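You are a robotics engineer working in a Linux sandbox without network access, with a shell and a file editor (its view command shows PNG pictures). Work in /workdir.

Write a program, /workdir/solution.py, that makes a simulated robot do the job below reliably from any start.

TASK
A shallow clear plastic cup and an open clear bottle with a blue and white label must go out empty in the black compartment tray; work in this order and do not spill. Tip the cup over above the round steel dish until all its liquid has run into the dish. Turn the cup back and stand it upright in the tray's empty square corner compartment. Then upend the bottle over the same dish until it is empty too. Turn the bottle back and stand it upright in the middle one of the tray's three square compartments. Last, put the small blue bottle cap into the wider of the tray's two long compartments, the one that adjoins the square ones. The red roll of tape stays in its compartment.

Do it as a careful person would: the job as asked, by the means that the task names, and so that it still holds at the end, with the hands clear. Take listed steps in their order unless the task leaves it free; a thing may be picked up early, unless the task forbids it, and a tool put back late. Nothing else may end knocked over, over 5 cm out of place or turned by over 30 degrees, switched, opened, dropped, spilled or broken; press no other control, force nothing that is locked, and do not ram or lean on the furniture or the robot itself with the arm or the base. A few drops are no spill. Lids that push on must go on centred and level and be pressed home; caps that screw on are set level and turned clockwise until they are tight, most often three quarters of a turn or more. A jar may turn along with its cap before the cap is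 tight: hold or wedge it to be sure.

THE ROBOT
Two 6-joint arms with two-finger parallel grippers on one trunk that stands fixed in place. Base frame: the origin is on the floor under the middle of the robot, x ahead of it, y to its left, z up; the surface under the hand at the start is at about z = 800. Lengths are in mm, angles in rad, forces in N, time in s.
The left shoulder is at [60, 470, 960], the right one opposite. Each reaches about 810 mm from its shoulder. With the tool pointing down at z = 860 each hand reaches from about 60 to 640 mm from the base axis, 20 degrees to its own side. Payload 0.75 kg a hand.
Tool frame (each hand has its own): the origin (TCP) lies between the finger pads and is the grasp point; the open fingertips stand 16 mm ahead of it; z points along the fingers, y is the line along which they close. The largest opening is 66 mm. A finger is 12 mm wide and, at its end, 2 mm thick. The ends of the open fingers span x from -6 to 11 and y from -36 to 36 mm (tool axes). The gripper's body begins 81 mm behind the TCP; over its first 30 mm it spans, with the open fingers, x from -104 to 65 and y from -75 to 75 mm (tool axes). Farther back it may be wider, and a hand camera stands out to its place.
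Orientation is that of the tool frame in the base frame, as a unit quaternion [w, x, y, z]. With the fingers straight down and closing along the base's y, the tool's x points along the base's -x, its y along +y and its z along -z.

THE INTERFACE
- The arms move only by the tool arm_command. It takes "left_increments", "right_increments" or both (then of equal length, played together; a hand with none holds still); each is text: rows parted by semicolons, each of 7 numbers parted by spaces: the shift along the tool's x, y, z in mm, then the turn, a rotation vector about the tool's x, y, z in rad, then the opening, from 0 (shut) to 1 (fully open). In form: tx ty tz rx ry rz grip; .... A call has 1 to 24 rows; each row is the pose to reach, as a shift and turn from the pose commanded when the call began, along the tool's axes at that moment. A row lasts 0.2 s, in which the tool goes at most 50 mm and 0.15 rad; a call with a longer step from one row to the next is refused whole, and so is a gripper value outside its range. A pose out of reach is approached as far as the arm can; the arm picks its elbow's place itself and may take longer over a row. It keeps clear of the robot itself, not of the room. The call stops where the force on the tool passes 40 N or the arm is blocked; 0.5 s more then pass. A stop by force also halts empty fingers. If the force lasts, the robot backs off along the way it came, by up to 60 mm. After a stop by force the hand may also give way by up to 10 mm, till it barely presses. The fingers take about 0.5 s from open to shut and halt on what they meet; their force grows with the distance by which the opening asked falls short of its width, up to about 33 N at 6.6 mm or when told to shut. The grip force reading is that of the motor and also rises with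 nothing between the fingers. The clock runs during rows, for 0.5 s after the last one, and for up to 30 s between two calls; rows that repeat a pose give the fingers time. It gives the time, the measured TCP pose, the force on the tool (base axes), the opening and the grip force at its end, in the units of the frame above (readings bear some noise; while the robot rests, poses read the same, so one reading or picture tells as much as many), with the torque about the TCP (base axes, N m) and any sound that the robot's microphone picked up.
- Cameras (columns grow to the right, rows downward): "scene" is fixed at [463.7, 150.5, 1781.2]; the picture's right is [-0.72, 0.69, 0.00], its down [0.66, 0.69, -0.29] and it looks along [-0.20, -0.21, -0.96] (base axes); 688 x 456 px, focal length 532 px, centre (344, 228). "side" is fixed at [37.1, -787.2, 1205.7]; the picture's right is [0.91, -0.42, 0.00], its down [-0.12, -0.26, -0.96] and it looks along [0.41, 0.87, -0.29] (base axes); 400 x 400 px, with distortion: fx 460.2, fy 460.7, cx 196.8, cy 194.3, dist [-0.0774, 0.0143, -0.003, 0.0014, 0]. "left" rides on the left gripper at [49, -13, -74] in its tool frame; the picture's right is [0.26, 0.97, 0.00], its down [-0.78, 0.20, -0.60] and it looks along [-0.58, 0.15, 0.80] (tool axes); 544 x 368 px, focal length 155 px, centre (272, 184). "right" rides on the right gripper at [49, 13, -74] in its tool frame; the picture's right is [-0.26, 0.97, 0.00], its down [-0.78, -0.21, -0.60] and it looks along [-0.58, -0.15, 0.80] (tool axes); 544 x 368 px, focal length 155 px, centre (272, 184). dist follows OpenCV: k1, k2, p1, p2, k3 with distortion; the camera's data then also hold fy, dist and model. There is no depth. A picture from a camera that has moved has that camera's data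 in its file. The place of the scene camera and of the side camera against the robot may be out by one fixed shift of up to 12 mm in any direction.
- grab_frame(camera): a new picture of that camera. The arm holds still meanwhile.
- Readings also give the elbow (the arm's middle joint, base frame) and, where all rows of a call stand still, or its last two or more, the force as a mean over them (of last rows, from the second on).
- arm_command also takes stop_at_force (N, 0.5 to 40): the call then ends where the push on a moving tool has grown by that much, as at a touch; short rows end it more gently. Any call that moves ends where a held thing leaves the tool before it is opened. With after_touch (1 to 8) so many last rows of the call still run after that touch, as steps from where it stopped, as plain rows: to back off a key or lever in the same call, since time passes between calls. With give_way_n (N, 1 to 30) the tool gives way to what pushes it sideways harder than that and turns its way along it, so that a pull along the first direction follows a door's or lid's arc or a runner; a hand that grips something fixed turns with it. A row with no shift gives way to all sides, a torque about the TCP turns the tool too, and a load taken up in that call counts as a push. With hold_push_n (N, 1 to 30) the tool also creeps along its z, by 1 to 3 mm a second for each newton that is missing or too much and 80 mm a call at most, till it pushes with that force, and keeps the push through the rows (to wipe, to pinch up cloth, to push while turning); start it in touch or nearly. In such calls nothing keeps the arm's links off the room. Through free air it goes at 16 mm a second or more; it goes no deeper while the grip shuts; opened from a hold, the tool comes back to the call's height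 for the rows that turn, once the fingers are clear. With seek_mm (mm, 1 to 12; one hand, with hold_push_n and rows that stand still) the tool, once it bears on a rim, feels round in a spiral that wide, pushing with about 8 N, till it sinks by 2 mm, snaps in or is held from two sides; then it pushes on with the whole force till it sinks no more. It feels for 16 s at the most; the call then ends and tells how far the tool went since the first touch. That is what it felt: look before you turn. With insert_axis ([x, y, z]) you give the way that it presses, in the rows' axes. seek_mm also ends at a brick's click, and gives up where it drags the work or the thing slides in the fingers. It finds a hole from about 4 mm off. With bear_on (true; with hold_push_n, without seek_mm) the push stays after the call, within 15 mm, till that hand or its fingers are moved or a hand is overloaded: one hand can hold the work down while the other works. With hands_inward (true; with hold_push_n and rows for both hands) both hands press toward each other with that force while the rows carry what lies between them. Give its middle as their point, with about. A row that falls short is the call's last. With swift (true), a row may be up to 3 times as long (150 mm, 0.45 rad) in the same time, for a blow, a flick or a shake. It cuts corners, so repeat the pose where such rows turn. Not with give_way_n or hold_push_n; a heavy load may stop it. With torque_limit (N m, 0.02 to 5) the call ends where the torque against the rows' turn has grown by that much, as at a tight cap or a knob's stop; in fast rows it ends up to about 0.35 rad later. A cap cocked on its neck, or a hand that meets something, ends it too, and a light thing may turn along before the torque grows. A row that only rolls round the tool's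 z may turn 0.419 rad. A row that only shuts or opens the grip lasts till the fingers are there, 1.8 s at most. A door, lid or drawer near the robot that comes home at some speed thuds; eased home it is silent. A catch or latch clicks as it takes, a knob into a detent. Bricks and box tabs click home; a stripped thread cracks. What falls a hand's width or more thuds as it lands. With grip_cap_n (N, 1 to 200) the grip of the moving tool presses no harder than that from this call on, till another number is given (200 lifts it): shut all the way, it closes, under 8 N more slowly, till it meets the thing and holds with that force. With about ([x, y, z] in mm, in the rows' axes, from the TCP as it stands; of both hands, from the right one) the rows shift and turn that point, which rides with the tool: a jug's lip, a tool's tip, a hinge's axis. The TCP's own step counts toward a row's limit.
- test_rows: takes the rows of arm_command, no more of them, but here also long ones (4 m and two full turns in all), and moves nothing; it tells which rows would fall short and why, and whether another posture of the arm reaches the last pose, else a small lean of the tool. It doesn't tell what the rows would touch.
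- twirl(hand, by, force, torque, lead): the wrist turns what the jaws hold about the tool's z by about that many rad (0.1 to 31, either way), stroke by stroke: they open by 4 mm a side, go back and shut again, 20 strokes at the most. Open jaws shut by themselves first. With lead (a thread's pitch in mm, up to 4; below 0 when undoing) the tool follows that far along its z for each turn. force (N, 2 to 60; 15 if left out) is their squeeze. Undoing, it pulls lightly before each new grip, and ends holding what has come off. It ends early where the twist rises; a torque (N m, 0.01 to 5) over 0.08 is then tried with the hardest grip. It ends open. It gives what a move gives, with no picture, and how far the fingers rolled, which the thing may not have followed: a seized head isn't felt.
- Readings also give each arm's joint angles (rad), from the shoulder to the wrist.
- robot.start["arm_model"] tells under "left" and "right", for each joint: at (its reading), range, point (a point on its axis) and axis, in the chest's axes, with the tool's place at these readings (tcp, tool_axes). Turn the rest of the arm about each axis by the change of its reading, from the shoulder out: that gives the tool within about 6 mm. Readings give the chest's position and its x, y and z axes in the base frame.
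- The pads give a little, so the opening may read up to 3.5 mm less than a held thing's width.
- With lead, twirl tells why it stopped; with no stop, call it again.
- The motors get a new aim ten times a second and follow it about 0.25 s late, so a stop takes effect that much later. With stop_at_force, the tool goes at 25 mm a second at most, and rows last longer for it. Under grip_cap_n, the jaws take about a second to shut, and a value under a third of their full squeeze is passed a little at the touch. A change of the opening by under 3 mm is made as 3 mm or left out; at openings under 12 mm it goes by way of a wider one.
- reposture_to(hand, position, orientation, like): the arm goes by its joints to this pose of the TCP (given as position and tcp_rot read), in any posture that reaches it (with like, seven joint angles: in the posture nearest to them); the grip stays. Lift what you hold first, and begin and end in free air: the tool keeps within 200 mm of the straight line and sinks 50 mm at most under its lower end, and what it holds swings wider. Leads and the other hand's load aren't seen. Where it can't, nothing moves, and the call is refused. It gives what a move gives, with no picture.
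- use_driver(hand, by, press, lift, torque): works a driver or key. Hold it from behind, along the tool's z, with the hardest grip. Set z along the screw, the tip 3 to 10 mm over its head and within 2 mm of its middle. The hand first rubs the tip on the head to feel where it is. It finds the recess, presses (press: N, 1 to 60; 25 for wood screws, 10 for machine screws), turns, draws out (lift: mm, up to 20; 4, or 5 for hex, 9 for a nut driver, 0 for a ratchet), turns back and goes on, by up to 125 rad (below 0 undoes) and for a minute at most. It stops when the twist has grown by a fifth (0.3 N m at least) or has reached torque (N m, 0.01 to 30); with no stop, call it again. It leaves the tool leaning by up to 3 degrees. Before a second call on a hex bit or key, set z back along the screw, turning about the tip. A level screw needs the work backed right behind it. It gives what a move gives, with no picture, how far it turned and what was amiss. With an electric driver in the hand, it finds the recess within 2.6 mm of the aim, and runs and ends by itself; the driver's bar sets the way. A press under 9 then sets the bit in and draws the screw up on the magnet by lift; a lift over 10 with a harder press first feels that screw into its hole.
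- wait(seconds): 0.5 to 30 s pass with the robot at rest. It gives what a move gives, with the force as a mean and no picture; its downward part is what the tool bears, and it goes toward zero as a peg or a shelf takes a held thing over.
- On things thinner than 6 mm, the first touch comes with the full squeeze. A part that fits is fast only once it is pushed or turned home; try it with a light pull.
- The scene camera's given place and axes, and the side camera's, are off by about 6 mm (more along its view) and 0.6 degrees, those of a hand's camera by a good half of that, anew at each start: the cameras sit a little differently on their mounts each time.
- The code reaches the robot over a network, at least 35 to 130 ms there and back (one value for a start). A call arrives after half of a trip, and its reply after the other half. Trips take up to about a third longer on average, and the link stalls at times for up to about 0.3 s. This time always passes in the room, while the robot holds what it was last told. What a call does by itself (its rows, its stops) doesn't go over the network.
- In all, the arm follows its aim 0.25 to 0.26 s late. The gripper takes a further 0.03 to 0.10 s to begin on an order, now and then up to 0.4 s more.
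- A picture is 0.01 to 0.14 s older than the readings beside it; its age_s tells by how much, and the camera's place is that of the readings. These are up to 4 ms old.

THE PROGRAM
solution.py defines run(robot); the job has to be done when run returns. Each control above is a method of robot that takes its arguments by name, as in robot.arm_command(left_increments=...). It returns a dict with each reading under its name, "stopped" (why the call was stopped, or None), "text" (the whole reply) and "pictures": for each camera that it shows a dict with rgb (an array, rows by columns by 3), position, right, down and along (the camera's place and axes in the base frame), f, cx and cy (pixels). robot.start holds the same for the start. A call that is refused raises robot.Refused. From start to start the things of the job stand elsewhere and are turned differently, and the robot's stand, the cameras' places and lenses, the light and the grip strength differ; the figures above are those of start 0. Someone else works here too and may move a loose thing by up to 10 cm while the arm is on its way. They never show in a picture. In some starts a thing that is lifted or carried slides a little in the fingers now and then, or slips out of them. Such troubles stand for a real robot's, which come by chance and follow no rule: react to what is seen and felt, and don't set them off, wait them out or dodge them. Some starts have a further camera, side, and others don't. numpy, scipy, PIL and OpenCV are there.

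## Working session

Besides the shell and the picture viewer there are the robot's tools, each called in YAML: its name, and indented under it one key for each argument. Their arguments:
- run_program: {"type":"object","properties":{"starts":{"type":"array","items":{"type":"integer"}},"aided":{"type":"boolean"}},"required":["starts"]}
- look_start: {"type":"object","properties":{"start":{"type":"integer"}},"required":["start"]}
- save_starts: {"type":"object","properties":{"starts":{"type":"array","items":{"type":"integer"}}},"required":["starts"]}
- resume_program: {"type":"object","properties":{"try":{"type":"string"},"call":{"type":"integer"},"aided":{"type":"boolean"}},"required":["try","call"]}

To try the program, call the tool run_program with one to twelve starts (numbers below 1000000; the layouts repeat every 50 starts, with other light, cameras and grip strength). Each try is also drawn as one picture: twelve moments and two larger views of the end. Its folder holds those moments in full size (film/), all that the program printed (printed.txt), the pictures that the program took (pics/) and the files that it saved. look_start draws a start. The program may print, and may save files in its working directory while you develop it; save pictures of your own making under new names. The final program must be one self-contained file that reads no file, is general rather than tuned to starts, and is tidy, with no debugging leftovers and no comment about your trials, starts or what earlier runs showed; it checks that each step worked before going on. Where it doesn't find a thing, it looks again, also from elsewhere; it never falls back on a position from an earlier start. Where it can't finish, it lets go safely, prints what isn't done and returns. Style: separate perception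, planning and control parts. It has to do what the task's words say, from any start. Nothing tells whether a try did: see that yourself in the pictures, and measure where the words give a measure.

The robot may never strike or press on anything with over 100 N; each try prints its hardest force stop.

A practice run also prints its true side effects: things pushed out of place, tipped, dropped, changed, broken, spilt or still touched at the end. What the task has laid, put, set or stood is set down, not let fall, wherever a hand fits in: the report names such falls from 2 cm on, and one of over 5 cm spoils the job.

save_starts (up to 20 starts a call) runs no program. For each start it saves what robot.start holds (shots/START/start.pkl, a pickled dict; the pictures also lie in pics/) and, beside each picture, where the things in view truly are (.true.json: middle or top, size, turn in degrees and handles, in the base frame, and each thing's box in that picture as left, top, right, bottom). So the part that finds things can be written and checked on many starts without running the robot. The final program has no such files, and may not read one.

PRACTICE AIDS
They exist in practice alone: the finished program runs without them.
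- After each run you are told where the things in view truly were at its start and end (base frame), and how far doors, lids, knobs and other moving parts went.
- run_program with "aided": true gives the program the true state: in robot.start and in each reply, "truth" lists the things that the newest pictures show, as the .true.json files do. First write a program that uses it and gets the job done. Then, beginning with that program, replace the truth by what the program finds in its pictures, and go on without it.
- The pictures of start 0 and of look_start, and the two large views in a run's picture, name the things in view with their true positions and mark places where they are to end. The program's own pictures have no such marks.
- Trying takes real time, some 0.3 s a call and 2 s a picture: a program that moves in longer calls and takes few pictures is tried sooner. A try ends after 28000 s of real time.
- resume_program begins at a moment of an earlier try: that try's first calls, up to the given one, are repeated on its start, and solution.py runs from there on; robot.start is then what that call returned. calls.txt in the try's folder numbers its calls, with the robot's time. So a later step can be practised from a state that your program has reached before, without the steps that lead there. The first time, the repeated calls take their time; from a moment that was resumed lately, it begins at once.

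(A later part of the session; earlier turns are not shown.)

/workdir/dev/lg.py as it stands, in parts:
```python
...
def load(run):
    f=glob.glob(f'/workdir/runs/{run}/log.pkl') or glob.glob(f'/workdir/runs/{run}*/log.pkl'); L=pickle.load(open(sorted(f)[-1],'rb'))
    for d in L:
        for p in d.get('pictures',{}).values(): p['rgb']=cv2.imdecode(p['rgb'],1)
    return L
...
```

```bash
cd /workdir; cat src/p1_kin.py src/p2_shapes.py
```

```text
"""Empty a cup and a bottle into the steel dish, stand both in the parts tray, and add the cap.

Parts: geometry and kinematics, perception, planning, control, the job.
Lengths are in mm, angles in rad. Poses are 4 x 4 matrices; most functions also take stacks of them.
"""
import copy
import itertools
from collections import namedtuple

import cv2
import numpy as np
from scipy.spatial.transform import Rotation

# ======================================================================================
# Geometry and kinematics
# ======================================================================================

X, Y, Z = np.eye(3)


class Trouble(Exception):
    """A step didn't work, or can't be planned."""


def unit(v):
    return v / np.maximum(np.linalg.norm(v, axis=-1, keepdims=True), 1e-9)


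def turn(vector):
    """Rotation matrices of rotation vectors."""
    v = np.asarray(vector, float)
    angle = np.linalg.norm(v, axis=-1)[..., None, None]
    x, y, z = np.moveaxis(unit(v), -1, 0)
    cross = np.stack([0 * x, -z, y, z, 0 * x, -x, -y, x, 0 * x], -1).reshape(v.shape[:-1] + (3, 3))
    return np.eye(3) + np.sin(angle) * cross + (1 - np.cos(angle)) * cross @ cross


def about(axis, angle):
    return turn(np.asarray(angle, float)[..., None] * axis)


def turn_vector(rotation):
    return Rotation.from_matrix(rotation).as_rotvec()


def pose(position=(0, 0, 0), rotation=np.eye(3)):
    position = np.asarray(position, float)
    result = np.zeros(np.broadcast_shapes(position.shape[:-1], rotation.shape[:-2]) + (4, 4))
    result[..., :3, :3], result[..., :3, 3], result[..., 3, 3] = rotation, position, 1
    return result


def inverse(frame):
    rotation = np.swapaxes(frame[..., :3, :3], -1, -2)
    return pose(-(rotation @ frame[..., :3, 3:])[..., 0], rotation)


def nudge(six):
    """The pose of a shift and a rotation vector."""
    return pose(six[..., :3], turn(six[..., 3:]))


def apply(frame, points):
    """Points (n x 3) of a frame in its parent's axes."""
    return points @ np.swapaxes(frame[..., :3, :3], -1, -2) + frame[..., None, :3, 3]


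def shifted(frame, shift):
    return pose(frame[..., :3, 3] + shift, frame[..., :3, :3])


def blend(a, b, shares):
    """Poses on the straight way from a to b."""
    shares = np.asarray(shares, float)[:, None]
    swing = turn_vector(b[:3, :3] @ a[:3, :3].T)
    return pose(a[:3, 3] + shares * (b[:3, 3] - a[:3, 3]), turn(shares * swing) @ a[:3, :3])


def apart(a, b):
    """Distance and angle between poses."""
    trace = np.sum(a[..., :3, :3] * b[..., :3, :3], axis=(-1, -2))
    return (np.linalg.norm(a[..., :3, 3] - b[..., :3, 3], axis=-1),
            np.arccos(np.clip((trace - 1) / 2, -1, 1)))


def flat(angle):
    """Level unit vectors at these headings."""
    angle = np.asarray(angle, float)
    return np.stack([np.cos(angle), np.sin(angle), 0 * angle], -1)


def tilt(frame):
    return np.arccos(np.clip(frame[..., 2, 2], -1, 1))


HANDS = ("left", "right")
SHOULDER = {"left": np.array([60.0, 470, 960]), "right": np.array([60.0, -470, 960])}
MIRROR = {"left": -1, "right": 1}
UPPER_ARM, FOREARM, WRIST_TO_TCP = np.array([60.0, 0, 300]), 300.0, 199.7
LEVEL_TOOL = np.array([[0.0, 0, 1], [0, 1, 0], [-1, 0, 0]])
FULL_GAP = 66.0
BENCH_Z = 800.0
# The elbow stays bent: on a stretched arm the joints' friction reads as a force that stops the move.
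JOINT_LOW = np.array([-0.9, -1.6, 0.8, -2.9, -1.72, -2.92])
JOINT_HIGH = np.array([1.9, 1.15, 2.85, 2.9, 2.08, 2.92])


def other_hand(hand):
    return HANDS[1 - HANDS.index(hand)]


def tool_axes(heading, pitch, roll=0.0):
    """Tool orientation: fingers along the heading, dipped by pitch; with no roll the camera is underneath."""
    return about(Z, heading) @ about(Y, pitch) @ about(X, roll) @ LEVEL_TOOL


def heading_to(hand, point):
    way = np.asarray(point)[..., :2] - SHOULDER[hand][:2]
    return np.arctan2(way[..., 1], way[..., 0])


def arm_frames(hand, joints):
    """Frames of the upper arm, the forearm and the tool."""
    q, side = np.moveaxis(np.asarray(joints, float), -1, 0), MIRROR[hand]
    upper = about(Z, side * q[0]) @ about(Y, q[1])
    fore = upper @ about(Y, q[2] - np.pi / 2)
    wrist = fore @ about(X, side * q[3]) @ about(Y, q[4]) @ about(X, side * q[5])
    elbow = SHOULDER[hand] + upper @ UPPER_ARM
    tcp = elbow + FOREARM * fore[..., 0] + WRIST_TO_TCP * wrist[..., 0]
    return pose(SHOULDER[hand], upper), pose(elbow, fore), pose(tcp, wrist @ LEVEL_TOOL)


def forward(hand, joints):
    return arm_frames(hand, joints)[2]


def solve(hand, tool, near=np.zeros(6)):
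    """Joint angles of tool poses, with the wrist posture nearest to `near`; NaN out of reach."""
    side, upper, offset = MIRROR[hand], np.linalg.norm(UPPER_ARM), np.arctan2(UPPER_ARM[0], UPPER_ARM[2])
    way = tool[..., :3, 3] - WRIST_TO_TCP * tool[..., :3, 2] - SHOULDER[hand]
    heading, out = np.arctan2(way[..., 1], way[..., 0]), np.hypot(way[..., 0], way[..., 1])
    cosine = (out ** 2 + way[..., 2] ** 2 - upper ** 2 - FOREARM ** 2) / (2 * upper * FOREARM)
    bend = np.arccos(np.where(np.abs(cosine) <= 1, cosine, np.nan))
    lean = np.arctan2(out, way[..., 2]) - np.arctan2(FOREARM * np.sin(bend), upper + FOREARM * np.cos(bend))
    fore = about(Z, heading) @ about(Y, lean + bend - np.pi / 2)
    m = np.swapaxes(fore, -1, -2) @ tool[..., :3, :3] @ LEVEL_TOOL.T
    postures = [np.stack([side * heading, lean - offset, bend + offset,
                          side * np.arctan2(flip * m[..., 1, 0], -flip * m[..., 2, 0]),
                          flip * np.arccos(np.clip(m[..., 0, 0], -1, 1)),
                          side * np.arctan2(flip * m[..., 0, 1], flip * m[..., 0, 2])], -1) for flip in (1, -1)]
    first, second = (np.abs(q - near)[..., 3] + np.abs(q - near)[..., 4] for q in postures)
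    return np.where((first <= second)[..., None], *postures)


def reach(hand, tool, joints):
    """Joint angles for a tool pose near that of `joints`. Where the wrist is straight, the heading gives way."""
    weights, seed = np.array([1, 1, 1, 150, 150, 40]), joints
    for _ in range(6):
        frames = forward(hand, joints + np.r_[np.zeros((1, 6)), 1e-4 * np.eye(6)])
        misses = weights * np.c_[tool[:3, 3] - frames[:, :3, 3],
                                 turn_vector(tool[:3, :3] @ np.swapaxes(frames[:, :3, :3], 1, 2))]
        slopes = (misses[0] - misses[1:]) / 1e-4
        joints = joints + np.linalg.solve(slopes @ slopes.T + 25 * np.eye(6), slopes @ misses[0] + 25 * (seed - joints))
    return joints


def straight_path(hand, joints, tool):
    """Joint angles along the straight way of the tool to a pose."""
    begin, path = forward(hand, joints), [joints]
    distance, angle = apart(begin, tool)
    for step in blend(begin, tool, np.linspace(0, 1, 2 + int(distance / 15 + angle / 0.15))[1:]):
        path.append(reach(hand, step, path[-1]))


def in_range(joints, slack=0.0):
    return np.all((joints >= JOINT_LOW - slack) & (joints <= JOINT_HIGH + slack), axis=-1)


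def joint_loads(hand, joints):
    """Torques (N m) that the arm's own weight puts on its joints."""
    def heights(q):
        upper, fore, tool = arm_frames(hand, q)
        return (0.8 * apply(upper, 0.7 * UPPER_ARM[None]) + 0.73 * apply(fore, 0.6 * FOREARM * X[None])
                + 0.72 * apply(tool, np.array([[-15.0, 0, -110]])))[..., 0, 2]
    return -9.81e-3 * (heights(joints + 1e-4 * np.eye(6)) - heights(joints)) / 1e-4


def balls_along(start, end, radius, count):
    return np.c_[np.linspace(start, end, count), np.broadcast_to(radius, count)]


# The robot's shape as balls (x, y, z, radius) in the frames of its links.
UPPER_ARM_BALLS = np.r_[balls_along((0, 0, 0), (0, 0, 290), 42, 7), [[60, 0, 300, 50]]]
FOREARM_BALLS = balls_along((40, 0, 0), (300, 0, 0), 38, 8)
GRIPPER_BALLS = np.concatenate([
    balls_along((0, 0, -190), (0, 0, -125), 42, 3),
    *(balls_along((x, -58, -93), (x, 58, -93), 19, 6) for x in (-18, 10)),
    balls_along((-45, 0, -110), (-60, 0, -115), 20, 2),
    *(balls_along((x, -9, z), (x, 9, z), 19, 2) for x, z in ((-76, -108), (-94, -121))),
    [[53, 13, -79, 15], [53, -13, -79, 15], [36, 0, -88, 15]]])
FINGER_BALLS = np.array([[4, 1, 12, 5], [2, 4, 2, 7], [0, 8, -10, 10], [-1, 12, -25, 14],
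                         [-2, 17, -43, 19], [-4, 18, -63, 21]], float)


def finger_points(gap):
    """Points along the edges of the fingers' ends."""
    tip = np.array([[x, y, 17.0] for x in (-3, 9.5) for y in (0, 3)])
    root = np.array([[x, y, -25.0] for x in (-17, 18) for y in (0, 29)])
    points = np.linspace(tip, root, 22).reshape(-1, 3) + gap / 2 * Y
    return np.r_[points, points * [1, -1, 1]]


def moved_balls(frame, balls):
    centres = apply(frame, balls[:, :3])
    return np.concatenate([centres, np.broadcast_to(balls[:, 3:], centres.shape[:-1] + (1,))], -1)


def finger_balls(gap):
    return np.concatenate([(FINGER_BALLS + [0, gap / 2, 0, 0]) * [1, side, 1, 1] for side in (1, -1)])


def arm_balls(hand, joints):
    """Balls of the arm and the gripper's body, without the fingers."""
    links = zip(arm_frames(hand, joints), (UPPER_ARM_BALLS, FOREARM_BALLS, GRIPPER_BALLS))
    return np.concatenate([moved_balls(frame, balls) for frame, balls in links], -2)


# ======================================================================================
# Perception: the things' shapes and the edges that they show
# ======================================================================================

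# Each thing's frame lies in the middle of its foot, z up. Profiles are (radius, height) pairs.
CUP = np.array([[30.5, 0], [36.5, 26], [40.2, 31.8]])
CUP_POOL = np.array([31.4, 9.5])
BOTTLE = np.array([[27.3, 3], [27.3, 97], [11.3, 129], [10.5, 148]])
BOTTLE_RING = np.array([12.4, 131])
BOTTLE_BAND = np.array([77.6, 89])
BOTTLE_POOL = np.array([26.8, 14])
DISH = np.array([[37.5, 0], [44.8, 33.3]])
DISH_FLOOR = np.array([33.8, 6])
CAP = np.array([[13.8, 0.5], [13.2, 14.5]])
TAPE = np.array([[31.6, 0], [31.6, 19.5]])
TAPE_HOLE = np.array([20.0])
# The tray's y runs along its long side, its x from the square compartments to the long ones.
TRAY = np.array([84.6, 119.8, 16.6])          # half width, half length, corner radius
TRAY_WALL = np.array([[0.0, 32], [11, 0]])    # (inset, height)
TRAY_FLOOR, TRAY_TOP, SQUARES_X, SQUARE_PITCH, LONG_X = 4.0, 32.6, -38.0, 74.0, 21.0
# The compartments' openings (least and most x and y): three square ones, the wide and the narrow long one.
OPENINGS = np.array([[[-80, -115], [-1, -38]], [[-80, -35.5], [-1, 35.5]], [[-80, 38], [-1, 115]],
                     [[1, -115], [41, 115]], [[43.5, -115], [80, 115]]])
# Corners of a finger's outline in the tool frame, y from its pad: outer edge, tip, tip, inner edge.
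FINGER = np.array([[17.2, 20.2, -25], [8.65, 0.65, 17.9], [-1.0, 0.2, 16.4], [-22.5, 6.0, -45]])

LIGHT, BLUE, RED = range(3)
# A cue says how an edge looks: in which channel its inside differs from its outside, and by about how much.
# A ridge is a thin line. An edge with a ground counts only where its outside's brightness lies in that range.
Cue = namedtuple("Cue", "channel contrast ridge ground", defaults=(False, None))
DARK, STEEL, CLEAR, SHEEN, BRIGHT = (Cue(LIGHT, contrast) for contrast in (-0.3, -0.12, -0.06, 0.12, 0.45))
CAP_BLUE, BAND_BLUE, RING_BLUE = Cue(BLUE, 0.2), Cue(BLUE, 0.07), Cue(BLUE, 0.1, ridge=True)
TAPE_RED, CUP_TINT, LIQUID = Cue(RED, 0.2), Cue(BLUE, -0.025), Cue(RED, -0.035)
DARK_ON_LIT = DARK._replace(ground=(0.62, 9))
CAP_FOOT, CAP_BRIM = DARK._replace(ground=(0.4, 9)), Cue(BLUE, 0.12, ground=(0, 0.33))
# How the same edges look against other backgrounds than the bench.
ELSEWHERE = {CUP_TINT: SHEEN, CLEAR: SHEEN, STEEL: BRIGHT, CAP_BLUE: DARK, DARK: CAP_BLUE, CAP_FOOT: CAP_BLUE,
             RING_BLUE: DARK._replace(ridge=True)}

# Points of an edge, with the way along it and the way out of the thing.
Edge = namedtuple("Edge", "points along outward cue")


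def part(edge, keep):
    return Edge(edge.points[keep], edge.along[keep], edge.outward[keep], edge.cue)


def ring(radius, height, cue, count=24):
    outward = flat((np.arange(count) + 0.5) * 2 * np.pi / count)
    return Edge(radius * outward + height * Z, np.cross(Z, outward), outward, cue)


def silhouette(levels, eye):
    """Of the level outlines of a convex thing, the parts that lie outermost as seen from the eye."""
    ways = np.array([level.points for level in levels]) - eye
    out, down = np.sum(ways * levels[0].outward, -1), -ways[..., 2]
    outermost = np.arctan2(out, np.where(down[:, :1].sum() > 0, down, -down)).argmax(0)
    return [part(level, outermost == k) for k, level in enumerate(levels)]


def flanks(low, high, eye, cue, count):
    """The two side lines of a cone's silhouette."""
    slope, distance = (high[0] - low[0]) / (high[1] - low[1]), np.hypot(eye[0], eye[1])
    cosine = (low[0] + slope * (eye[2] - low[1])) / max(distance, 1e-6)
    edges = []
    for side in (1, -1) if abs(cosine) < 0.9 else ():
        outward = flat(np.arctan2(eye[1], eye[0]) + side * np.arccos(cosine))
        ends = [r * outward + z * Z for r, z in (low, high)]
        points = np.linspace(*ends, count + 2)[1:-1]
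        edges.append(Edge(points, 0 * points + unit(ends[1] - ends[0]), 0 * points + outward, cue))
    return edges


def tray_edges(eye):
    half_x, half_y, radius = TRAY
    corners = np.array([[1, 1, 0], [-1, 1, 0], [-1, -1, 0], [1, -1, 0]]) * [half_x - radius, half_y - radius, 0]
    centres, headings = [], []
    for k, count in enumerate((11, 16, 11, 16)):
        centres += [corners[k]] * 2 + list(np.linspace(corners[k], corners[(k + 1) % 4], count))
        headings += [k + 1 / 3, k + 2 / 3] + [k + 1] * count
    outward = flat(np.array(headings) * np.pi / 2)
    cue = DARK if np.linalg.norm(eye) > 600 else DARK_ON_LIT
    return silhouette([Edge(np.array(centres) + (radius - inset) * outward + z * Z, np.cross(Z, outward),
                            outward, cue) for inset, z in TRAY_WALL], eye)


def crossing(points, eye, height):
    """Where the lines of sight to these points pass this height."""
    shares = (height - points[:, 2:]) / np.maximum(eye[2] - points[:, 2:], 1e-3)
    return (points + shares * (eye - points))[:, :2]


def compartment(points, margin=0.0):
    """Which compartment lies under each point (tray frame); -1 for a wall, -2 beside the tray."""
    places = points[..., None, :2]
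    within = np.all((places > OPENINGS[:, 0] + margin) & (places < OPENINGS[:, 1] - margin), -1)
    return np.where(within.any(-1), within.argmax(-1), np.where(np.all(np.abs(points[..., :2]) < TRAY[:2], -1), -1, -2))


def behind_walls(points, eye):
    """Which points (tray frame) the tray's walls hide."""
    return (points[:, 2] < TRAY_TOP - 1) & (compartment(points) != compartment(crossing(points, eye, TRAY_TOP)))


def behind_round(profile, points, eye):
    """Which points a round thing hides (all in its frame)."""
    rays, lengths = unit(points - eye), np.linalg.norm(points - eye, axis=1, keepdims=True)
    depths = (rays @ (profile[[0, -1], 1].mean() * Z - eye))[:, None] + np.linspace(-60, 60, 49)
    x, y, z = np.moveaxis(eye + rays[:, None] * depths[..., None], -1, 0)
    inside = np.hypot(x, y) < np.interp(z, profile[:, 1], profile[:, 0], left=0, right=0)
    return np.any(inside & (depths > 0) & (depths < lengths), 1)


def tape_edges(eye):
    hole = ring(TAPE_HOLE[0], TAPE[1, 1], TAPE_RED, 12)
    edges = [silhouette([ring(*level, TAPE_RED, 16) for level in TAPE], eye)[1], hole._replace(outward=-hole.outward)]
    return [part(edge, np.abs(crossing(edge.points, eye, 30)).max(1) < 35) for edge in edges]


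def dish_edges(eye):
    rim, floor = ring(*DISH[1], STEEL, 32), ring(*DISH_FLOOR, SHEEN, 24)
    rim = silhouette([ring(*DISH[0], STEEL, 32), rim], eye)[1]
    floor = part(floor, np.linalg.norm(crossing(floor.points, eye, DISH[1, 1]), axis=1) < DISH[1, 0] - 4)
    return [rim, floor, *flanks(*DISH, eye, STEEL, 4)]


def cap_edges(eye):
    foot, top = silhouette([ring(*CAP[0], CAP_FOOT, 24), ring(*CAP[1], CAP_BLUE, 24)], eye)
    brim = Edge(foot.outward * CAP[1, 0] + CAP[1, 1] * Z, foot.along, foot.outward, CAP_BRIM)
    return [foot, top, brim] if eye[2] > CAP[1, 1] + 20 else [foot, top]


def cup_edges(eye):
    foot, rim = (ring(*level, CUP_TINT, 48) for level in CUP[::2])
    outline = silhouette([foot, rim], eye)
    return [outline[0], rim if eye[2] > CUP[2, 1] + 25 else outline[1], *flanks(CUP[0], CUP[1], eye, CUP_TINT, 4)]


def pool_edges(radius):
    return lambda eye: [ring(radius[0], 0, LIQUID, 24)] if eye[2] > 0.3 * np.hypot(eye[0], eye[1]) else []


def bottle_edges(eye):
    low, high = (ring(BOTTLE[0, 0], z, BAND_BLUE, 12) for z in BOTTLE_BAND)
    shoulder = silhouette([ring(*level, CLEAR, 16) for level in BOTTLE[:3]], eye)[1]
    edges = [ring(*BOTTLE_RING, RING_BLUE, 32), *flanks(BOTTLE[0], BOTTLE[1], eye, CLEAR, 14)]
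    if eye[2] > BOTTLE[-1, 1]:
        edges.append(shoulder)
    if abs(eye[2] - BOTTLE_BAND[0]) < 2 * np.hypot(eye[0], eye[1]):
        edges += [low._replace(outward=0 * low.points - Z), high._replace(outward=0 * low.points + Z)]
    return edges


def finger_corners(gap):
    return [(FINGER + gap / 2 * Y) * [1, side, 1] for side in (1, -1)]


def finger_edges(gap):
    edges = []
    for side, corners in zip((1, -1), finger_corners(gap)):
        for k, shares, outward in ((0, np.linspace(0.45, 0.95, 7), X), (1, np.array([0.35, 0.65]), -side * Y),
                                   (2, np.linspace(0.06, 0.85, 9), -side * Y)):
            points = corners[k] + shares[:, None] * (corners[k + 1] - corners[k])
            edges.append(Edge(points, 0 * points + unit(corners[k + 1] - corners[k]), 0 * points + outward, DARK))
    return edges


EDGES = {"tray": tray_edges, "tape": tape_edges, "dish": dish_edges, "cap": cap_edges, "cup": cup_edges,
         "bottle": bottle_edges, "cup pool": pool_edges(CUP_POOL), "bottle pool": pool_edges(BOTTLE_POOL)}
POOLS = {"cup": CUP_POOL, "bottle": BOTTLE_POOL}
PART_OF = {"tape": "tray", "cup pool": "cup", "bottle pool": "bottle"}

# The profiles of the things that hide or blur what lies behind them. The black tray shows well through the cup.
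SCREENS = {"dish": np.array([[39, 0], [46.5, 33], [46, 37]]), "bottle": BOTTLE[:3] + [1, 0], "cup": CUP + [1, 0]}
SHOWS_THROUGH = {("tray", "cup"), ("tape", "cup")}
# Colours that a thing has to show: (radius, height) of a ring on or round it, channel, least and most value.
TONES = {"cap": [((10, 15), BLUE, 0.15, 1.5), ((7, 15), RED, -1, -0.08),
                 ((20, 10), BLUE, -0.3, 0.1), ((27, 10), BLUE, -0.3, 0.1)],
         "dish": [((38, 26), LIGHT, 0.25, 1.0), ((38, 26), RED, -0.08, 0.08), ((38, 26), BLUE, -0.08, 0.1),
                  ((15, 26), LIGHT, 0.3, 2.5)]}
```

```bash
cd /workdir/dev; export OMP_NUM_THREADS=1 OPENBLAS_NUM_THREADS=1; python lg.py 015_start5 108 160; python - <<'E'
from lg import *
L=load('015_start5')
for i in range(112,140):
    d=L[i]
    if d['call'] in('arm_command','reposture_to'):
        print(i,d['t'],d['right_position'],d['right_finger_gap'],d['right_gripper_force'],d['right_wrist_force'],d['right_joint angles'], len(d['kw'].get('right_increments','').split(';')))
print(L[116]['text'])
E
```

```text
108   t177 r [-0.4  1.1  2.6] [0 2 1 0 9 4] F6 g65.9
109   t178 r [0.6 0.3 0.1] [ 0 -1  1 -7  2  5] F6 g65.9
111 ## gripped bottle 51.6
112 right  bottle 0.88/60[-1 -2 1] 
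113 ## amiss dish 0.45/11
114   t183 r [-0.3 -1.1 -1.9] [ 1 -1 -3  5 -2  3] F11 g51.6
115 right  bottle 0.90/60[-1 -2 0] cap 1.00/6[-2 -4 1] dish 0.67/6[-2 -3 1] 
116 STOP stopped in row 5 (right hand): the held thing left the tool; the commanded pose is now the measured one
117 ## TROUBLE the right arm was stopped: stopped in row 5 (right hand): the held thing left the tool; the commanded pose is now the measured one
119 scene  tray 1.00/34[-3 -2 1] cup 1.00/13[-1 -3 0] bottle 0.67/18[-1 -5 -1] cap 1.00/24[-2 -4 1] dish 1.00/23[-2 -2 0] 
121   t195 r [ 0.4  0.6 12.3] [  1  17   6 -10   4  10] F8 g65.9
122   t196 r [-0.9  0.1 10.7] [ -1  18   4   7   0 -11] F7 g65.9
123   t197 r [-1.4  0.8  5.4] [ 0  7  3 13  7  0] F8 g65.9
124 right  bottle 0.91/11[-1 -6 0] 0.97
126   t206 r [ 2.1 -0.3 -2.1] [ 18 -10   3 -27   0  28] F9 g65.9
128 scene  tray 0.95/62 cup 1.00/48[-1 -2 1] bottle 0.53/68[-1 -5 0] cap 1.00/24[-2 -4 1] dish 0.69/49[-2 -2 0] 
129 ## errand bottle right 23.0
130 right  tray 1.00/24 cap 1.00/28[-2 -4 1] 0.97
133 ## TROUBLE the right arm didn't get to its aim
135 scene  tray 0.98/62 cup 1.00/48[-1 -2 1] bottle 0.56/68[-1 -4 0] cap 1.00/24[-2 -4 1] dish 0.69/49[-2 -2 1] 
137 ## TROUBLE the right arm didn't get to its aim
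139 scene  tray 0.95/62 cup 1.00/48[-1 -2 1] bottle 0.57/68[-1 -4 0] cap 1.00/24[-2 -4 1] dish 0.67/49[-2 -2 1] 
142   t239 r [30.  -6.2  7.8] [   92  1881 -3948  -779   752 -2032] F11 g65.9
149 ## TROUBLE the right arm didn't get to its aim
151 scene  tray 0.95/62 cup 1.00/48[-1 -3 2] bottle 0.56/68[-1 -4 0] cap 1.00/24[-1 -4 1] dish 0.69/49[-2 -2 0] 
152   t268 r [ 34.1 -20.5  16.1] [ 87 -79  44  67 137  10] F13 g65.9
153   t270 r [ 40.2 -21.3  12.9] [  91 -105   51   71  137   23] F11 g65.9
154   t273 r [ 37.5 -18.   11.2] [ 87 -86  41  50 144  33] F12 g65.9
155   t275 r [ 37.3 -17.8  10.2] [ 86 -84  36  51 146  28] F12 g65.9
156 right  0.86
157   t279 r [ 33.8 -20.1  11.5] [ 26 -88 113  57  21  62] F16 g65.9
159 scene  tray 0.95/62 cup 1.00/48[-1 -3 2] bottle 0.57/68[ 0 -4 0] cap 1.00/24[-1 -4 1] dish 0.71/49[-2 -2 0] 
160 ## errand bottle left 23.0
114 182.7 [269.0, 15.7, 913.3] 51.6 22.2 [1.6, 2.9, -10.7] [1.063, 0.347, 0.0, 2.098, -0.565, -0.524, 0.457] 6
116 187.6 [273.7, 14.5, 947.1] 21.1 22.4 [-0.4, 0.5, 2.8] [1.066, 0.264, 0.0, 2.087, -0.588, -0.442, 0.534] 18
118 188.4 [272.6, 14.7, 947.3] 21.1 21.7 [2.6, 4.9, -7.1] [1.066, 0.264, 0.0, 2.086, -0.604, -0.443, 0.546] 1
120 191.3 [271.6, 15.5, 948.4] 65.9 0.1 [0.2, 1.1, -9.0] [1.066, 0.262, 0.0, 2.084, -0.614, -0.445, 0.553] 7
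121 194.6 [272.1, 16.4, 1026.3] 65.9 0.1 [3.9, 0.8, -7.4] [1.07, 0.106, 0.0, 2.009, -0.963, -0.297, 0.937] 13
122 195.9 [270.1, 16.7, 1024.9] 65.9 0.0 [-4.6, -4.3, 3.0] [1.068, 0.106, 0.0, 2.009, -1.007, -0.3, 0.979] 4
123 197.3 [269.5, 16.9, 1019.2] 65.9 0.0 [-3.7, -7.1, 1.4] [1.066, 0.117, 0.0, 2.009, -1.019, -0.309, 0.974] 4
125 203.6 [437.0, -429.9, 1097.5] 65.9 0.1 [0.0, 1.3, -7.2] [0.175, -0.213, 0.0, 1.749, -0.143, 1.173, 0.206] 24
126 205.6 [374.1, -468.6, 1120.1] 65.9 0.0 [0.7, 2.0, -8.8] [-0.03, -0.286, 0.0, 1.691, 0.054, 1.506, 0.033] 7
127 207.6 [374.6, -469.5, 1121.5] 65.9 0.1 [1.6, 0.2, -1.6] [-0.044, -0.286, 0.0, 1.688, 0.073, 1.506, 0.016] 7
131 219.6 [410.6, -200.9, 985.5] 65.9 0.0 [0.0, 1.3, 7.1] [0.656, -0.106, 0.0, 2.264, -0.271, 0.017, 0.178] 24
132 220.4 [409.3, -199.8, 984.4] 65.9 0.1 [0.5, 1.7, 6.0] [0.66, -0.105, 0.0, 2.265, -0.262, 0.014, 0.169] 8
134 222.4 [448.4, -376.4, 1123.4] 65.9 0.1 [2.2, 0.7, -6.9] [0.461, -0.326, 0.0, 1.957, -0.66, 0.815, 0.476] 6
136 226.1 [390.3, -493.4, 1370.5] 65.9 0.1 [-9.3, -6.2, -17.9] [0.469, -0.089, 0.0, 0.904, -1.063, 1.794, 0.141] 14
138 227.3 [364.7, -496.1, 1420.9] 65.9 0.0 [-4.1, -3.5, -5.4] [0.539, 0.208, 0.0, 0.258, -1.386, 1.995, -0.199] 5
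t: 187.6
left_position: [374.4, 477.9, 1120.9]
left_tcp_rot: [0.114, -0.012, 0.993, 0.031]
left_wrist_force: [0.5, 0.2, -0.6]
left_ft_torque: [-0.03, -0.05, 0.01]
left_finger_gap: 65.9
left_gripper_force: 0.1
left_joint angles: [0.017, -0.283, 0.0, 1.684, -0.068, 1.513, 0.037]
left_elbow: [33.8, 469.9, 1265.0]
right_position: [273.7, 14.5, 947.1]
right_tcp_rot: [0.422, -0.48, 0.678, 0.362]
right_wrist_force: [-0.4, 0.5, 2.8]
right_ft_torque: [-0.47, 0.0, -0.16]
right_finger_gap: 21.1
right_gripper_force: 22.4
right_joint angles: [1.066, 0.264, 0.0, 2.087, -0.588, -0.442, 0.534]
right_elbow: [126.1, -350.9, 1233.9]
right joints allow a turn about the tool's z of: [2.443, -3.491]
chest position: [-0.0, 0.1, 960.1]
chest axes: [[1.0, 0.0, 0.0], [0.0, 1.0, 0.0], [0.0, 0.0, 1.0]]
stopped in row 5 (right hand): the held thing left the tool; the commanded pose is now the measured one
```

```bash
cd /workdir; cat src/p3_percept.py
```

```text
# ======================================================================================
# Perception: pictures, and the estimate of where everything truly is
# ======================================================================================

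def camera_pose(data):
    left, _, right = np.linalg.svd(np.c_[data["right"], data["down"], data["along"]])
    return pose(data["position"], left @ right)


class Picture:
    """A picture, split into brightness, blueness and redness relative to the bench's white."""

    def __init__(self, camera, data):
        self.camera, self.focal = camera, data["f"]
        self.centre = np.array([data["cx"], data["cy"]]) - 0.5
        rgb = data["rgb"].astype(np.float32)
        grey = rgb.mean(2)
        pale = (grey >= np.percentile(grey, 70)) & (np.ptp(rgb, axis=2) < 0.3 * grey + 10)
        r, g, b = np.moveaxis(rgb / np.maximum(np.median(rgb[pale], 0) if pale.any() else 200, 60), 2, 0)
        self.channels = np.float32([(r + g + b) / 3, b - (r + g) / 2, r - (g + b) / 2])
        self.size = np.array(grey.shape[::-1])
        self.blurred = {}

    def pixels(self, points):
        """Pixels of points in the camera's frame."""
        return points[..., :2] / np.maximum(points[..., 2:], 1.0) * self.focal + self.centre

    def holds(self, pixels, margin=4):
        return np.all((pixels > margin) & (pixels < self.size - 1 - margin), -1)

    def sample(self, channel, pixels, blur):
        if (channel, blur) not in self.blurred:
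            self.blurred[channel, blur] = cv2.GaussianBlur(self.channels[channel], (0, 0), blur)
        places = np.clip(pixels, -10, 5000).astype(np.float32).reshape(-1, 2)
        padded = np.r_[places, np.zeros((-len(places) % 1024, 2), np.float32)].reshape(-1, 1024, 2)
        values = cv2.remap(self.blurred[channel, blur], padded, None, cv2.INTER_LINEAR,
                           borderMode=cv2.BORDER_REPLICATE)
        return values.ravel()[:len(places)].reshape(pixels.shape[:-1])

    def strength(self, cue, pixels, normals, scale, blur=0.7):
        """How well edges show at these pixels; about 1 where they do. `scale` is in pixels a mm."""
        reach = np.maximum(1.8 + blur, 3.0 * scale)[..., None] if cue.ridge else 0.5 + blur
        inner, outer = (self.sample(cue.channel, pixels + side * reach * normals, blur) for side in (-1, 1))
        if cue.ridge:
            middle = self.sample(cue.channel, pixels, blur)
            return np.minimum((middle - inner) / cue.contrast, (middle - outer) / cue.contrast)
        return self.may_show(cue, pixels, normals, blur) * (inner - outer) / cue.contrast

    def may_show(self, cue, pixels, normals, blur=0.7):
        if cue.ground:
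            ground = self.sample(LIGHT, pixels + (1.5 + 3 * blur) * normals, blur)
            return (ground > cue.ground[0]) & (ground < cue.ground[1])
        return np.ones(pixels.shape[:-1], bool)

    def any_strength(self, cue, *where):
        """The same against whatever background."""
        return np.max([self.strength(look, *where) for look in {cue, ELSEWHERE.get(cue, cue)}], 0)

    def trace(self, edge, frame):
        """Pixels, outward normals and scales of an edge whose thing has this pose in the camera's frame."""
        points = apply(frame, edge.points)
        pixels = self.pixels(points)
        along = unit(self.pixels(apply(frame, edge.points + 0.2 * edge.along)) - pixels)
        normals = along[..., ::-1] * [1, -1]
        outward = np.sum((self.pixels(apply(frame, edge.points + 0.2 * edge.outward)) - pixels) * normals, -1)
        scales = self.focal / np.maximum(points[..., 2], 1.0)
        return pixels, normals * np.sign(outward)[..., None], scales


class Estimate:
    """A Kalman estimate of small corrections, six to a frame, in a tree of frames.

    The frames are the hands (whose corrections are joint offsets), the cameras and the things.
    """

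    OFFSET_SPREAD = np.radians([0.5, 0.5, 0.5, 1.5, 1.5, 3.5])
    PLAY_SPREAD = np.array([1.5, 1.5, 1.5, 3, 3, 3]) * 1e-3

    def __init__(self, start):
        self.slots, self.parents, self.bases = {}, {}, {}
        self.mean, self.covariance = np.zeros(0), np.zeros((0, 0))
        self.joints, self.gaps, self.last_joints = {}, {}, {}
        self.note(start)
        self.attach("bench", None, pose(BENCH_Z * Z), [0, 0, 1.5, 0, 0, 0])
        self.attach("scene camera", None, camera_pose(start["pictures"]["scene"]), [8, 8, 9] + [0.007] * 3)
        for hand in HANDS:
            self.reset(hand, self.OFFSET_SPREAD)
            self.reset(hand + " play", self.PLAY_SPREAD)
            self.last_joints[hand] = self.joints[hand]
            mount = inverse(forward(hand, self.joints[hand])) @ camera_pose(start["pictures"][hand])
            self.attach(hand + " camera", hand, mount, [3, 3, 3] + [0.005] * 3)

    def note(self, readings):
        for hand in HANDS:
            self.joints[hand] = np.delete(np.array(readings[hand + "_joint angles"], float), 2)
            self.gaps[hand] = max(readings[hand + "_finger_gap"], 0.0)

    def reset(self, name, spread):
        if name not in self.slots:
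            self.slots[name] = len(self.mean) + np.arange(6)
            self.mean, self.covariance = np.pad(self.mean, (0, 6)), np.pad(self.covariance, (0, 6))
        slot = self.slots[name]
        self.mean[slot], self.covariance[slot], self.covariance[:, slot] = 0, 0, 0
        self.loosen(name, spread)

    def loosen(self, name, spread):
        self.covariance[self.slots[name], self.slots[name]] += np.square(spread) + 1e-12

    def attach(self, name, parent, base, spread):
        """From now on the frame rides on this parent, at about this pose in the parent's frame."""
        self.parents[name], self.bases[name] = parent, base
        self.reset(name, spread)

    def stands(self, name):
        return self.parents.get(name) in ("bench", "tray")

    def is_held(self, name):
        return self.parents.get(name) == "grip"

    def held_by(self, hand):
        held = [name for name, parent in self.parents.items() if parent == "grip"]
        return held[0] if held and self.parents["grip"] == hand else None

    def forget(self, name):
        self.parents.pop(name, None)
        self.bases.pop(name, None)

    def adopt(self, match):
        self.mean, self.covariance = match.mean, match.covariance

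    def age_play(self):
        """The share of the hands' errors that isn't constant fades as the arms move."""
        for hand in HANDS:
            keep = 0.97 * np.exp(-np.abs(self.joints[hand] - self.last_joints[hand]).sum())
            slot = self.slots[hand + " play"]
            self.mean[slot] *= keep
            self.covariance[slot] *= keep
            self.covariance[:, slot] *= keep
            self.loosen(hand + " play", self.PLAY_SPREAD * np.sqrt(1 - keep ** 2))
            self.last_joints[hand] = self.joints[hand]

    def offsets(self, hand, means=None):
        means = self.mean if means is None else means
        return means[..., self.slots[hand]] + means[..., self.slots[hand + " play"]]

    def true_joints(self, hand):
        return self.joints[hand] + self.offsets(hand)

    def frame(self, name, means=None):
        """The pose of a frame in the base frame; one for each of the given means."""
        means = self.mean if means is None else means
        if name is None:
            return np.eye(4)
        if name in HANDS:
            return forward(name, self.joints[name] + self.offsets(name, means))
        return self.frame(self.parents[name], means) @ self.bases[name] @ nudge(means[..., self.slots[name]])

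    def relative(self, name, other):
        """The pose of one frame in another."""
        return inverse(self.frame(other)) @ self.frame(name)

    def snapshot(self):
        return copy.deepcopy(vars(self))

    def restore(self, snapshot):
        vars(self).update(snapshot)


Track = namedtuple("Track", "name edge")
Match = namedtuple("Match", "mean covariance score shares counts")


class Matcher:
    """Fits the edges that the estimate expects in a picture to those that it shows."""

    def __init__(self, estimate, picture, names):
        self.estimate, self.picture, self.camera = estimate, picture, picture.camera + " camera"
        self.hidden = self.finger_mask()
        self.tracks = [Track(name, edge) for name in names for edge in self.visible_edges(name)]

    def finger_mask(self):
        mask = np.zeros(self.picture.size[::-1], np.uint8)
        hand = self.picture.camera
        if hand in HANDS:
            view = self.estimate.relative(hand, self.camera)
            for side, corners in zip((1, -1), finger_corners(self.estimate.gaps[hand])):
                root = corners[0] * [0, 1, 0] + np.array([[21, 14, -30], [21, 20, -50], [-20, 20, -72], [-25, -20, -72]]) * [1, side, 1]
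                outline = self.picture.pixels(apply(view, np.r_[corners, root]))
                cv2.fillConvexPoly(mask, cv2.convexHull(np.int32(np.clip(outline, -3000, 3000))), 1)
        return cv2.dilate(mask, np.ones((9, 9), np.uint8)) > 0

    def behind_arms(self, points):
        """Which of these points (base frame) the arms hide."""
        estimate, eye = self.estimate, self.estimate.frame(self.camera)[:3, 3]
        balls = np.concatenate([np.r_[arm_balls(hand, estimate.true_joints(hand)),
                                      moved_balls(estimate.frame(hand), finger_balls(estimate.gaps[hand]))]
                                for hand in HANDS if hand != self.picture.camera])
        centres, lengths = balls[:, :3] - eye, np.linalg.norm(points - eye, axis=1, keepdims=True)
        depths = unit(points - eye) @ centres.T
        through = np.sum(centres ** 2, 1) - depths ** 2 < (balls[:, 3] + 2) ** 2
        return np.any(through & (depths > 0) & (depths < lengths), 1)

    def behind_things(self, name, points):
        """Which of these points (base frame) of one thing the others hide."""
        estimate, hidden = self.estimate, np.zeros(len(points), bool)
        for other in {"tray", *SCREENS} & set(estimate.bases) - {name, PART_OF.get(name)}:
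            local, eye = apply(inverse(estimate.frame(other)), points), estimate.relative(self.camera, other)[:3, 3]
            if other == "tray":
                hidden |= behind_walls(local, eye)
            elif (name, other) not in SHOWS_THROUGH:
                hidden |= behind_round(SCREENS[other], local, eye)
        return hidden

    def unhidden(self, name, points):
        """Which of these points (base frame) the camera can see."""
        local = apply(inverse(self.estimate.frame(self.camera)), points)
        pixels = self.picture.pixels(local)
        seen = self.picture.holds(pixels) & (local[..., 2] > 15)
        if name == self.picture.camera:
            return seen
        column, row = np.clip(pixels, 0, self.picture.size - 1).astype(int).T
        return seen & ~(self.hidden[row, column] | self.behind_arms(points) | self.behind_things(name, points))

    def visible_edges(self, name):
        frame = self.estimate.frame(name)
        eye = self.estimate.relative(self.camera, name)[:3, 3]
        if name not in HANDS and np.linalg.norm(eye) > 900 and self.picture.camera in HANDS:
            return []
        edges = finger_edges(self.estimate.gaps[name]) if name in HANDS else EDGES[name](eye)
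        if not edges:
            return []
        seen = self.unhidden(name, apply(frame, np.concatenate([edge.points for edge in edges])))
        keeps = np.split(seen, np.cumsum([len(edge.points) for edge in edges])[:-1])
        return [part(edge, keep) for edge, keep in zip(edges, keeps) if keep.any()]

    def views(self, means):
        """Each tracked thing's pose in the camera's frame."""
        camera = inverse(self.estimate.frame(self.camera, means))
        return {name: camera @ self.estimate.frame(name, means) for name in {track.name for track in self.tracks}}

    def scores(self, means, blur):
        """How much of the expected edges shows under each of these means."""
        views, total = self.views(means), 0
        for name, edge in self.tracks:
            pixels, normals, scales = self.picture.trace(edge, views[name])
            total = total + np.clip(self.picture.any_strength(edge.cue, pixels, normals, scales, blur), 0, 1).sum(-1)
        return total

    def search(self, edge, pixels, normals, scales, windows):
        """For each point, how far along its normal the edge shows best, and whether it does show."""
        limit = np.ceil(windows.max()) + 1
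        steps = np.arange(-limit, limit + 0.25, 0.5)
        places = (pixels[:, None, None] + normals[:, None, None] * steps[:, None, None]
                  + (normals[:, ::-1] * [1, -1])[:, None, None] * np.array([-1.2, 0, 1.2])[:, None])
        strength = self.picture.any_strength(edge.cue, places, normals[:, None, None], scales[:, None, None]).mean(-1)
        before, here, after = strength[:, :-2], strength[:, 1:-1], strength[:, 2:]
        near = steps[1:-1] / windows[:, None]
        merit = np.where((here >= before) & (here > after) & (here > 0.35) & (np.abs(near) <= 1),
                         np.tanh(here / 1.5) * np.exp(-0.5 * near ** 2), 0)
        rows, best = np.arange(len(pixels)), merit.argmax(1)
        before, here, after = before[rows, best], here[rows, best], after[rows, best]
        fine = 0.25 * (before - after) / np.minimum(before - 2 * here + after, -1e-6)
        return steps[1:-1][best] + np.clip(fine, -0.5, 0.5), merit[rows, best] > 0

    def refine(self, mean, windows):
        """An iterated, robust Kalman update that begins at this mean and narrows its search."""
        prior, root = self.estimate.mean, np.linalg.cholesky(self.estimate.covariance)
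        names = np.concatenate([[name] * len(edge.points) for name, edge in self.tracks])
        state = np.linalg.solve(root, mean - prior)
        for window in windows:
            views = self.views(prior + root @ state + np.r_[np.zeros((1, len(prior))), 1e-3 * root.T])
            slopes, misses, found, noise, due = [], [], [], [], []
            for name, edge in self.tracks:
                pixels, normals, scales = self.picture.trace(edge, views[name][0])
                moved = self.picture.pixels(apply(views[name][1:], edge.points)) - pixels
                slopes.append(np.sum(moved * normals, -1).T / 1e-3)
                noise.append(np.hypot(0.5, 0.4 * scales))
                miss, shows = self.search(edge, pixels, normals, scales, np.maximum(window, 3 * noise[-1]))
                misses.append(miss)
                found.append(shows)
                due.append(self.picture.may_show(edge.cue, pixels, normals))
            slopes, misses, found, noise, due = map(np.concatenate, (slopes, misses, found, noise, due))
            aims, width = misses + slopes @ state, np.maximum(noise, window / 4)
            for _ in range(4):
                weights = found / (width ** 2 + (aims - slopes @ state) ** 2)
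                information = np.eye(len(state)) + slopes.T @ (slopes * weights[:, None])
                state = np.linalg.solve(information, slopes.T @ (weights * aims))
        fits = found & (np.abs(aims - slopes @ state) < 1.6 * noise)
        covariance = root @ np.linalg.solve(information, root.T)
        outcomes = {name: fits[(names == name) & (due | fits)] for name in set(names[due | fits])}
        return Match(prior + root @ state, (covariance + covariance.T) / 2, fits.sum() - 1.3 * state @ state,
                     {name: hits.mean() for name, hits in outcomes.items()},
                     {name: len(hits) for name, hits in outcomes.items()})

    def guesses(self, draws, root):
        """Means worth refining: the best of the draws, each improved by narrower draws around it."""
        guesses = self.estimate.mean + 1.2 * draws @ root.T
        best = guesses[np.argsort(-self.scores(guesses, 3.0))[:6]]
        near = best[:, None] + 0.3 * draws[:200] @ root.T
        scores = self.scores(near.reshape(-1, len(root)), 2.0).reshape(len(best), -1)
        return list(near[np.arange(len(best)), scores.argmax(1)])

    def match(self):
        """The best fit, from the estimate itself and, if that is in doubt by some pixels, from guesses around it."""
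        if not self.tracks:
            return Match(self.estimate.mean, self.estimate.covariance, 0, {}, {})
        root = np.linalg.cholesky(self.estimate.covariance)
        draws = np.random.default_rng(0).normal(size=(1500, len(root)))
        views = self.views(self.estimate.mean + draws[:50] @ root.T)
        doubt = max(self.picture.pixels(apply(views[name], edge.points)).std(0).mean() for name, edge in self.tracks)
        starts = [self.estimate.mean] + (self.guesses(draws, root) if doubt > 2 else [])
        windows = (10, 7, 5, 3, 2, 2) if doubt > 2 else (4, 3, 2, 2)
        return max((self.refine(start, windows) for start in starts), key=lambda match: match.score)
```

```bash
cd /workdir/dev; export OMP_NUM_THREADS=1 OPENBLAS_NUM_THREADS=1; python - <<'E'
from lg import *
L=load('015_start5')
for i in [96,97,98,99,100,131,132,134,136,138]:
    d=L[i]
    if 'text' in d and d['call']!='note':
        print(i,d['call'],d['t'],d.get('right_position'),d.get('right_joint angles'),'|',[l for l in d['text'].split('\n') if not l.startswith(('left_','right_','chest','t:'))], d.get('stopped'))
import glob,pickle,collections,re
C=collections.Counter()
for f in sorted(glob.glob('/workdir/runs/*/log.pkl')):
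    L=pickle.load(open(f,'rb'))
    for i,d in enumerate(L):
        if d['call'] in('arm_command','reposture_to'):
            for l in d['text'].split('\n'):
                if not l.startswith(('left_','right_','chest','t:','left joints allow','right joints allow')):
                    C[(f.split('/')[-2][:3],re.sub(r'[-\d.]+','#',l)[:200])]+=1
for k,v in sorted(C.items()): print(v,k)
E
```

```text
Traceback (most recent call last):
  File "<stdin>", line 6, in <module>
KeyError: 't'
```

```bash
cd /workdir/dev; export OMP_NUM_THREADS=1 OPENBLAS_NUM_THREADS=1; python - <<'E'
from lg import *
L=load('015_start5')
for i in [96,97,98,99,100,131,132,134,136,138]:
    d=L[i]
    if d['call'] in('arm_command','reposture_to'):
        print(i,d['call'],d['t'],d.get('right_position'),d.get('right_joint angles'),'|',[l for l in d['text'].split('\n') if not l.startswith(('left_','right_','chest','t:'))], d.get('stopped'))
import glob,pickle,collections,re
C=collections.Counter()
for f in sorted(glob.glob('/workdir/runs/*/log.pkl')):
    L=pickle.load(open(f,'rb'))
    for i,d in enumerate(L):
        if d['call'] in('arm_command','reposture_to'):
            for l in d['text'].split('\n'):
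                if not l.startswith(('left_','right_','chest','t:','left joints allow','right joints allow')):
                    C[(f.split('/')[-2][:3],re.sub(r'[-\d.]+','#',l)[:200])]+=1
for k,v in sorted(C.items()): print(v,k)
E
```

```text
97 arm_command 163.3 [240.4, -112.9, 951.0] [0.925, -0.073, 0.0, 2.545, -0.693, -0.588, 0.501] | ["right joints allow a turn about the tool's z of: [2.443, -3.491]"] None
98 arm_command 165.5 [254.5, -58.3, 888.3] [0.976, 0.283, 0.0, 2.381, -0.541, -0.745, 0.333] | ["right joints allow a turn about the tool's z of: [2.618, -3.316]"] None
131 arm_command 219.6 [410.6, -200.9, 985.5] [0.656, -0.106, 0.0, 2.264, -0.271, 0.017, 0.178] | ["right hand out of reach, approached as far as the arm can: row 17 (row 17: the arm can't take that pose from this posture; short by 5.0 mm and 0.017 rad)", "right joints allow a turn about the tool's z of: [4.887, -4.189]"] None
132 arm_command 220.4 [409.3, -199.8, 984.4] [0.66, -0.105, 0.0, 2.265, -0.262, 0.014, 0.169] | ["right hand out of reach, approached as far as the arm can: row 1 (row 1: the arm can't take that pose from this posture; short by 13.0 mm and 0.052 rad)", "right joints allow a turn about the tool's z of: [6.109, -5.934]"] None
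134 arm_command 222.4 [448.4, -376.4, 1123.4] [0.461, -0.326, 0.0, 1.957, -0.66, 0.815, 0.476] | ["right joints allow a turn about the tool's z of: [2.443, -3.491]"] None
136 arm_command 226.1 [390.3, -493.4, 1370.5] [0.469, -0.089, 0.0, 0.904, -1.063, 1.794, 0.141] | ["right joints allow a turn about the tool's z of: [2.793, -3.142]"] None
138 arm_command 227.3 [364.7, -496.1, 1420.9] [0.539, 0.208, 0.0, 0.258, -1.386, 1.995, -0.199] | ['right hand out of reach, approached as far as the arm can: row 2 (row 2: the arm is stretched; short by 38.0 mm and 0.105 rad)', "right joints allow a turn about the tool's z of: [3.316, -2.793]"] None
1 ('003', 'left hand out of reach, approached as far as the arm can: row # (row #: the arm would meet the other arm; short by # mm and # rad)')
3 ('003', 'right hand out of reach, approached as far as the arm can: row # (row #: joint # at its end (# is at the shoulder); short by # mm and # rad)')
1 ('003', 'stopped in row # (left hand): the force on the tool passed its limit at # N (the readings are from after the stop) (hand on the other arm); the commanded pose is now the measured one')
5 ('003', 'stops so far: #, the hardest at # N')
2 ('004', 'left hand out of reach, approached as far as the arm can: row # (row #: joint # at its end (# is at the shoulder); short by # mm and # rad)')
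3 ('004', 'left hand out of reach, approached as far as the arm can: row # (row #: the arm is stretched; short by # mm and # rad)')
1 ('004', 'stopped in row # (left hand): the force on the tool passed its limit at # N (the readings are from after the stop); the commanded pose is now the measured one')
24 ('004', 'stops so far: #, the hardest at # N')
4 ('015', 'left hand out of reach, approached as far as the arm can: row # (row #: joint # at its end (# is at the shoulder); short by # mm and # rad)')
2 ('015', 'left hand out of reach, approached as far as the arm can: row # (row #: joint #, # at its end (# is at the shoulder); short by # mm and # rad)')
6 ('015', "left hand out of reach, approached as far as the arm can: row # (row #: the arm can't take that pose from this posture; short by # mm and # rad)")
2 ('015', "left hand out of reach, approached as far as the arm can: row # (row #: the arm would meet the robot's body; short by # mm and # rad)")
2 ('015', 'right hand out of reach, approached as far as the arm can: row # (row #: joint # at its end (# is at the shoulder); short by # mm and # rad)')
2 ('015', "right hand out of reach, approached as far as the arm can: row # (row #: the arm can't take that pose from this posture; short by # mm and # rad)")
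3 ('015', 'right hand out of reach, approached as far as the arm can: row # (row #: the arm is stretched; short by # mm and # rad)')
1 ('015', 'stopped in row # (left hand): the force on the tool passed its limit at # N (the readings are from after the stop); the commanded pose is now the measured one')
1 ('015', 'stopped in row # (left hand): the held thing left the tool; the commanded pose is now the measured one')
1 ('015', 'stopped in row # (right hand): the held thing left the tool; the commanded pose is now the measured one')
30 ('015', 'stops so far: #, the hardest at # N')
```

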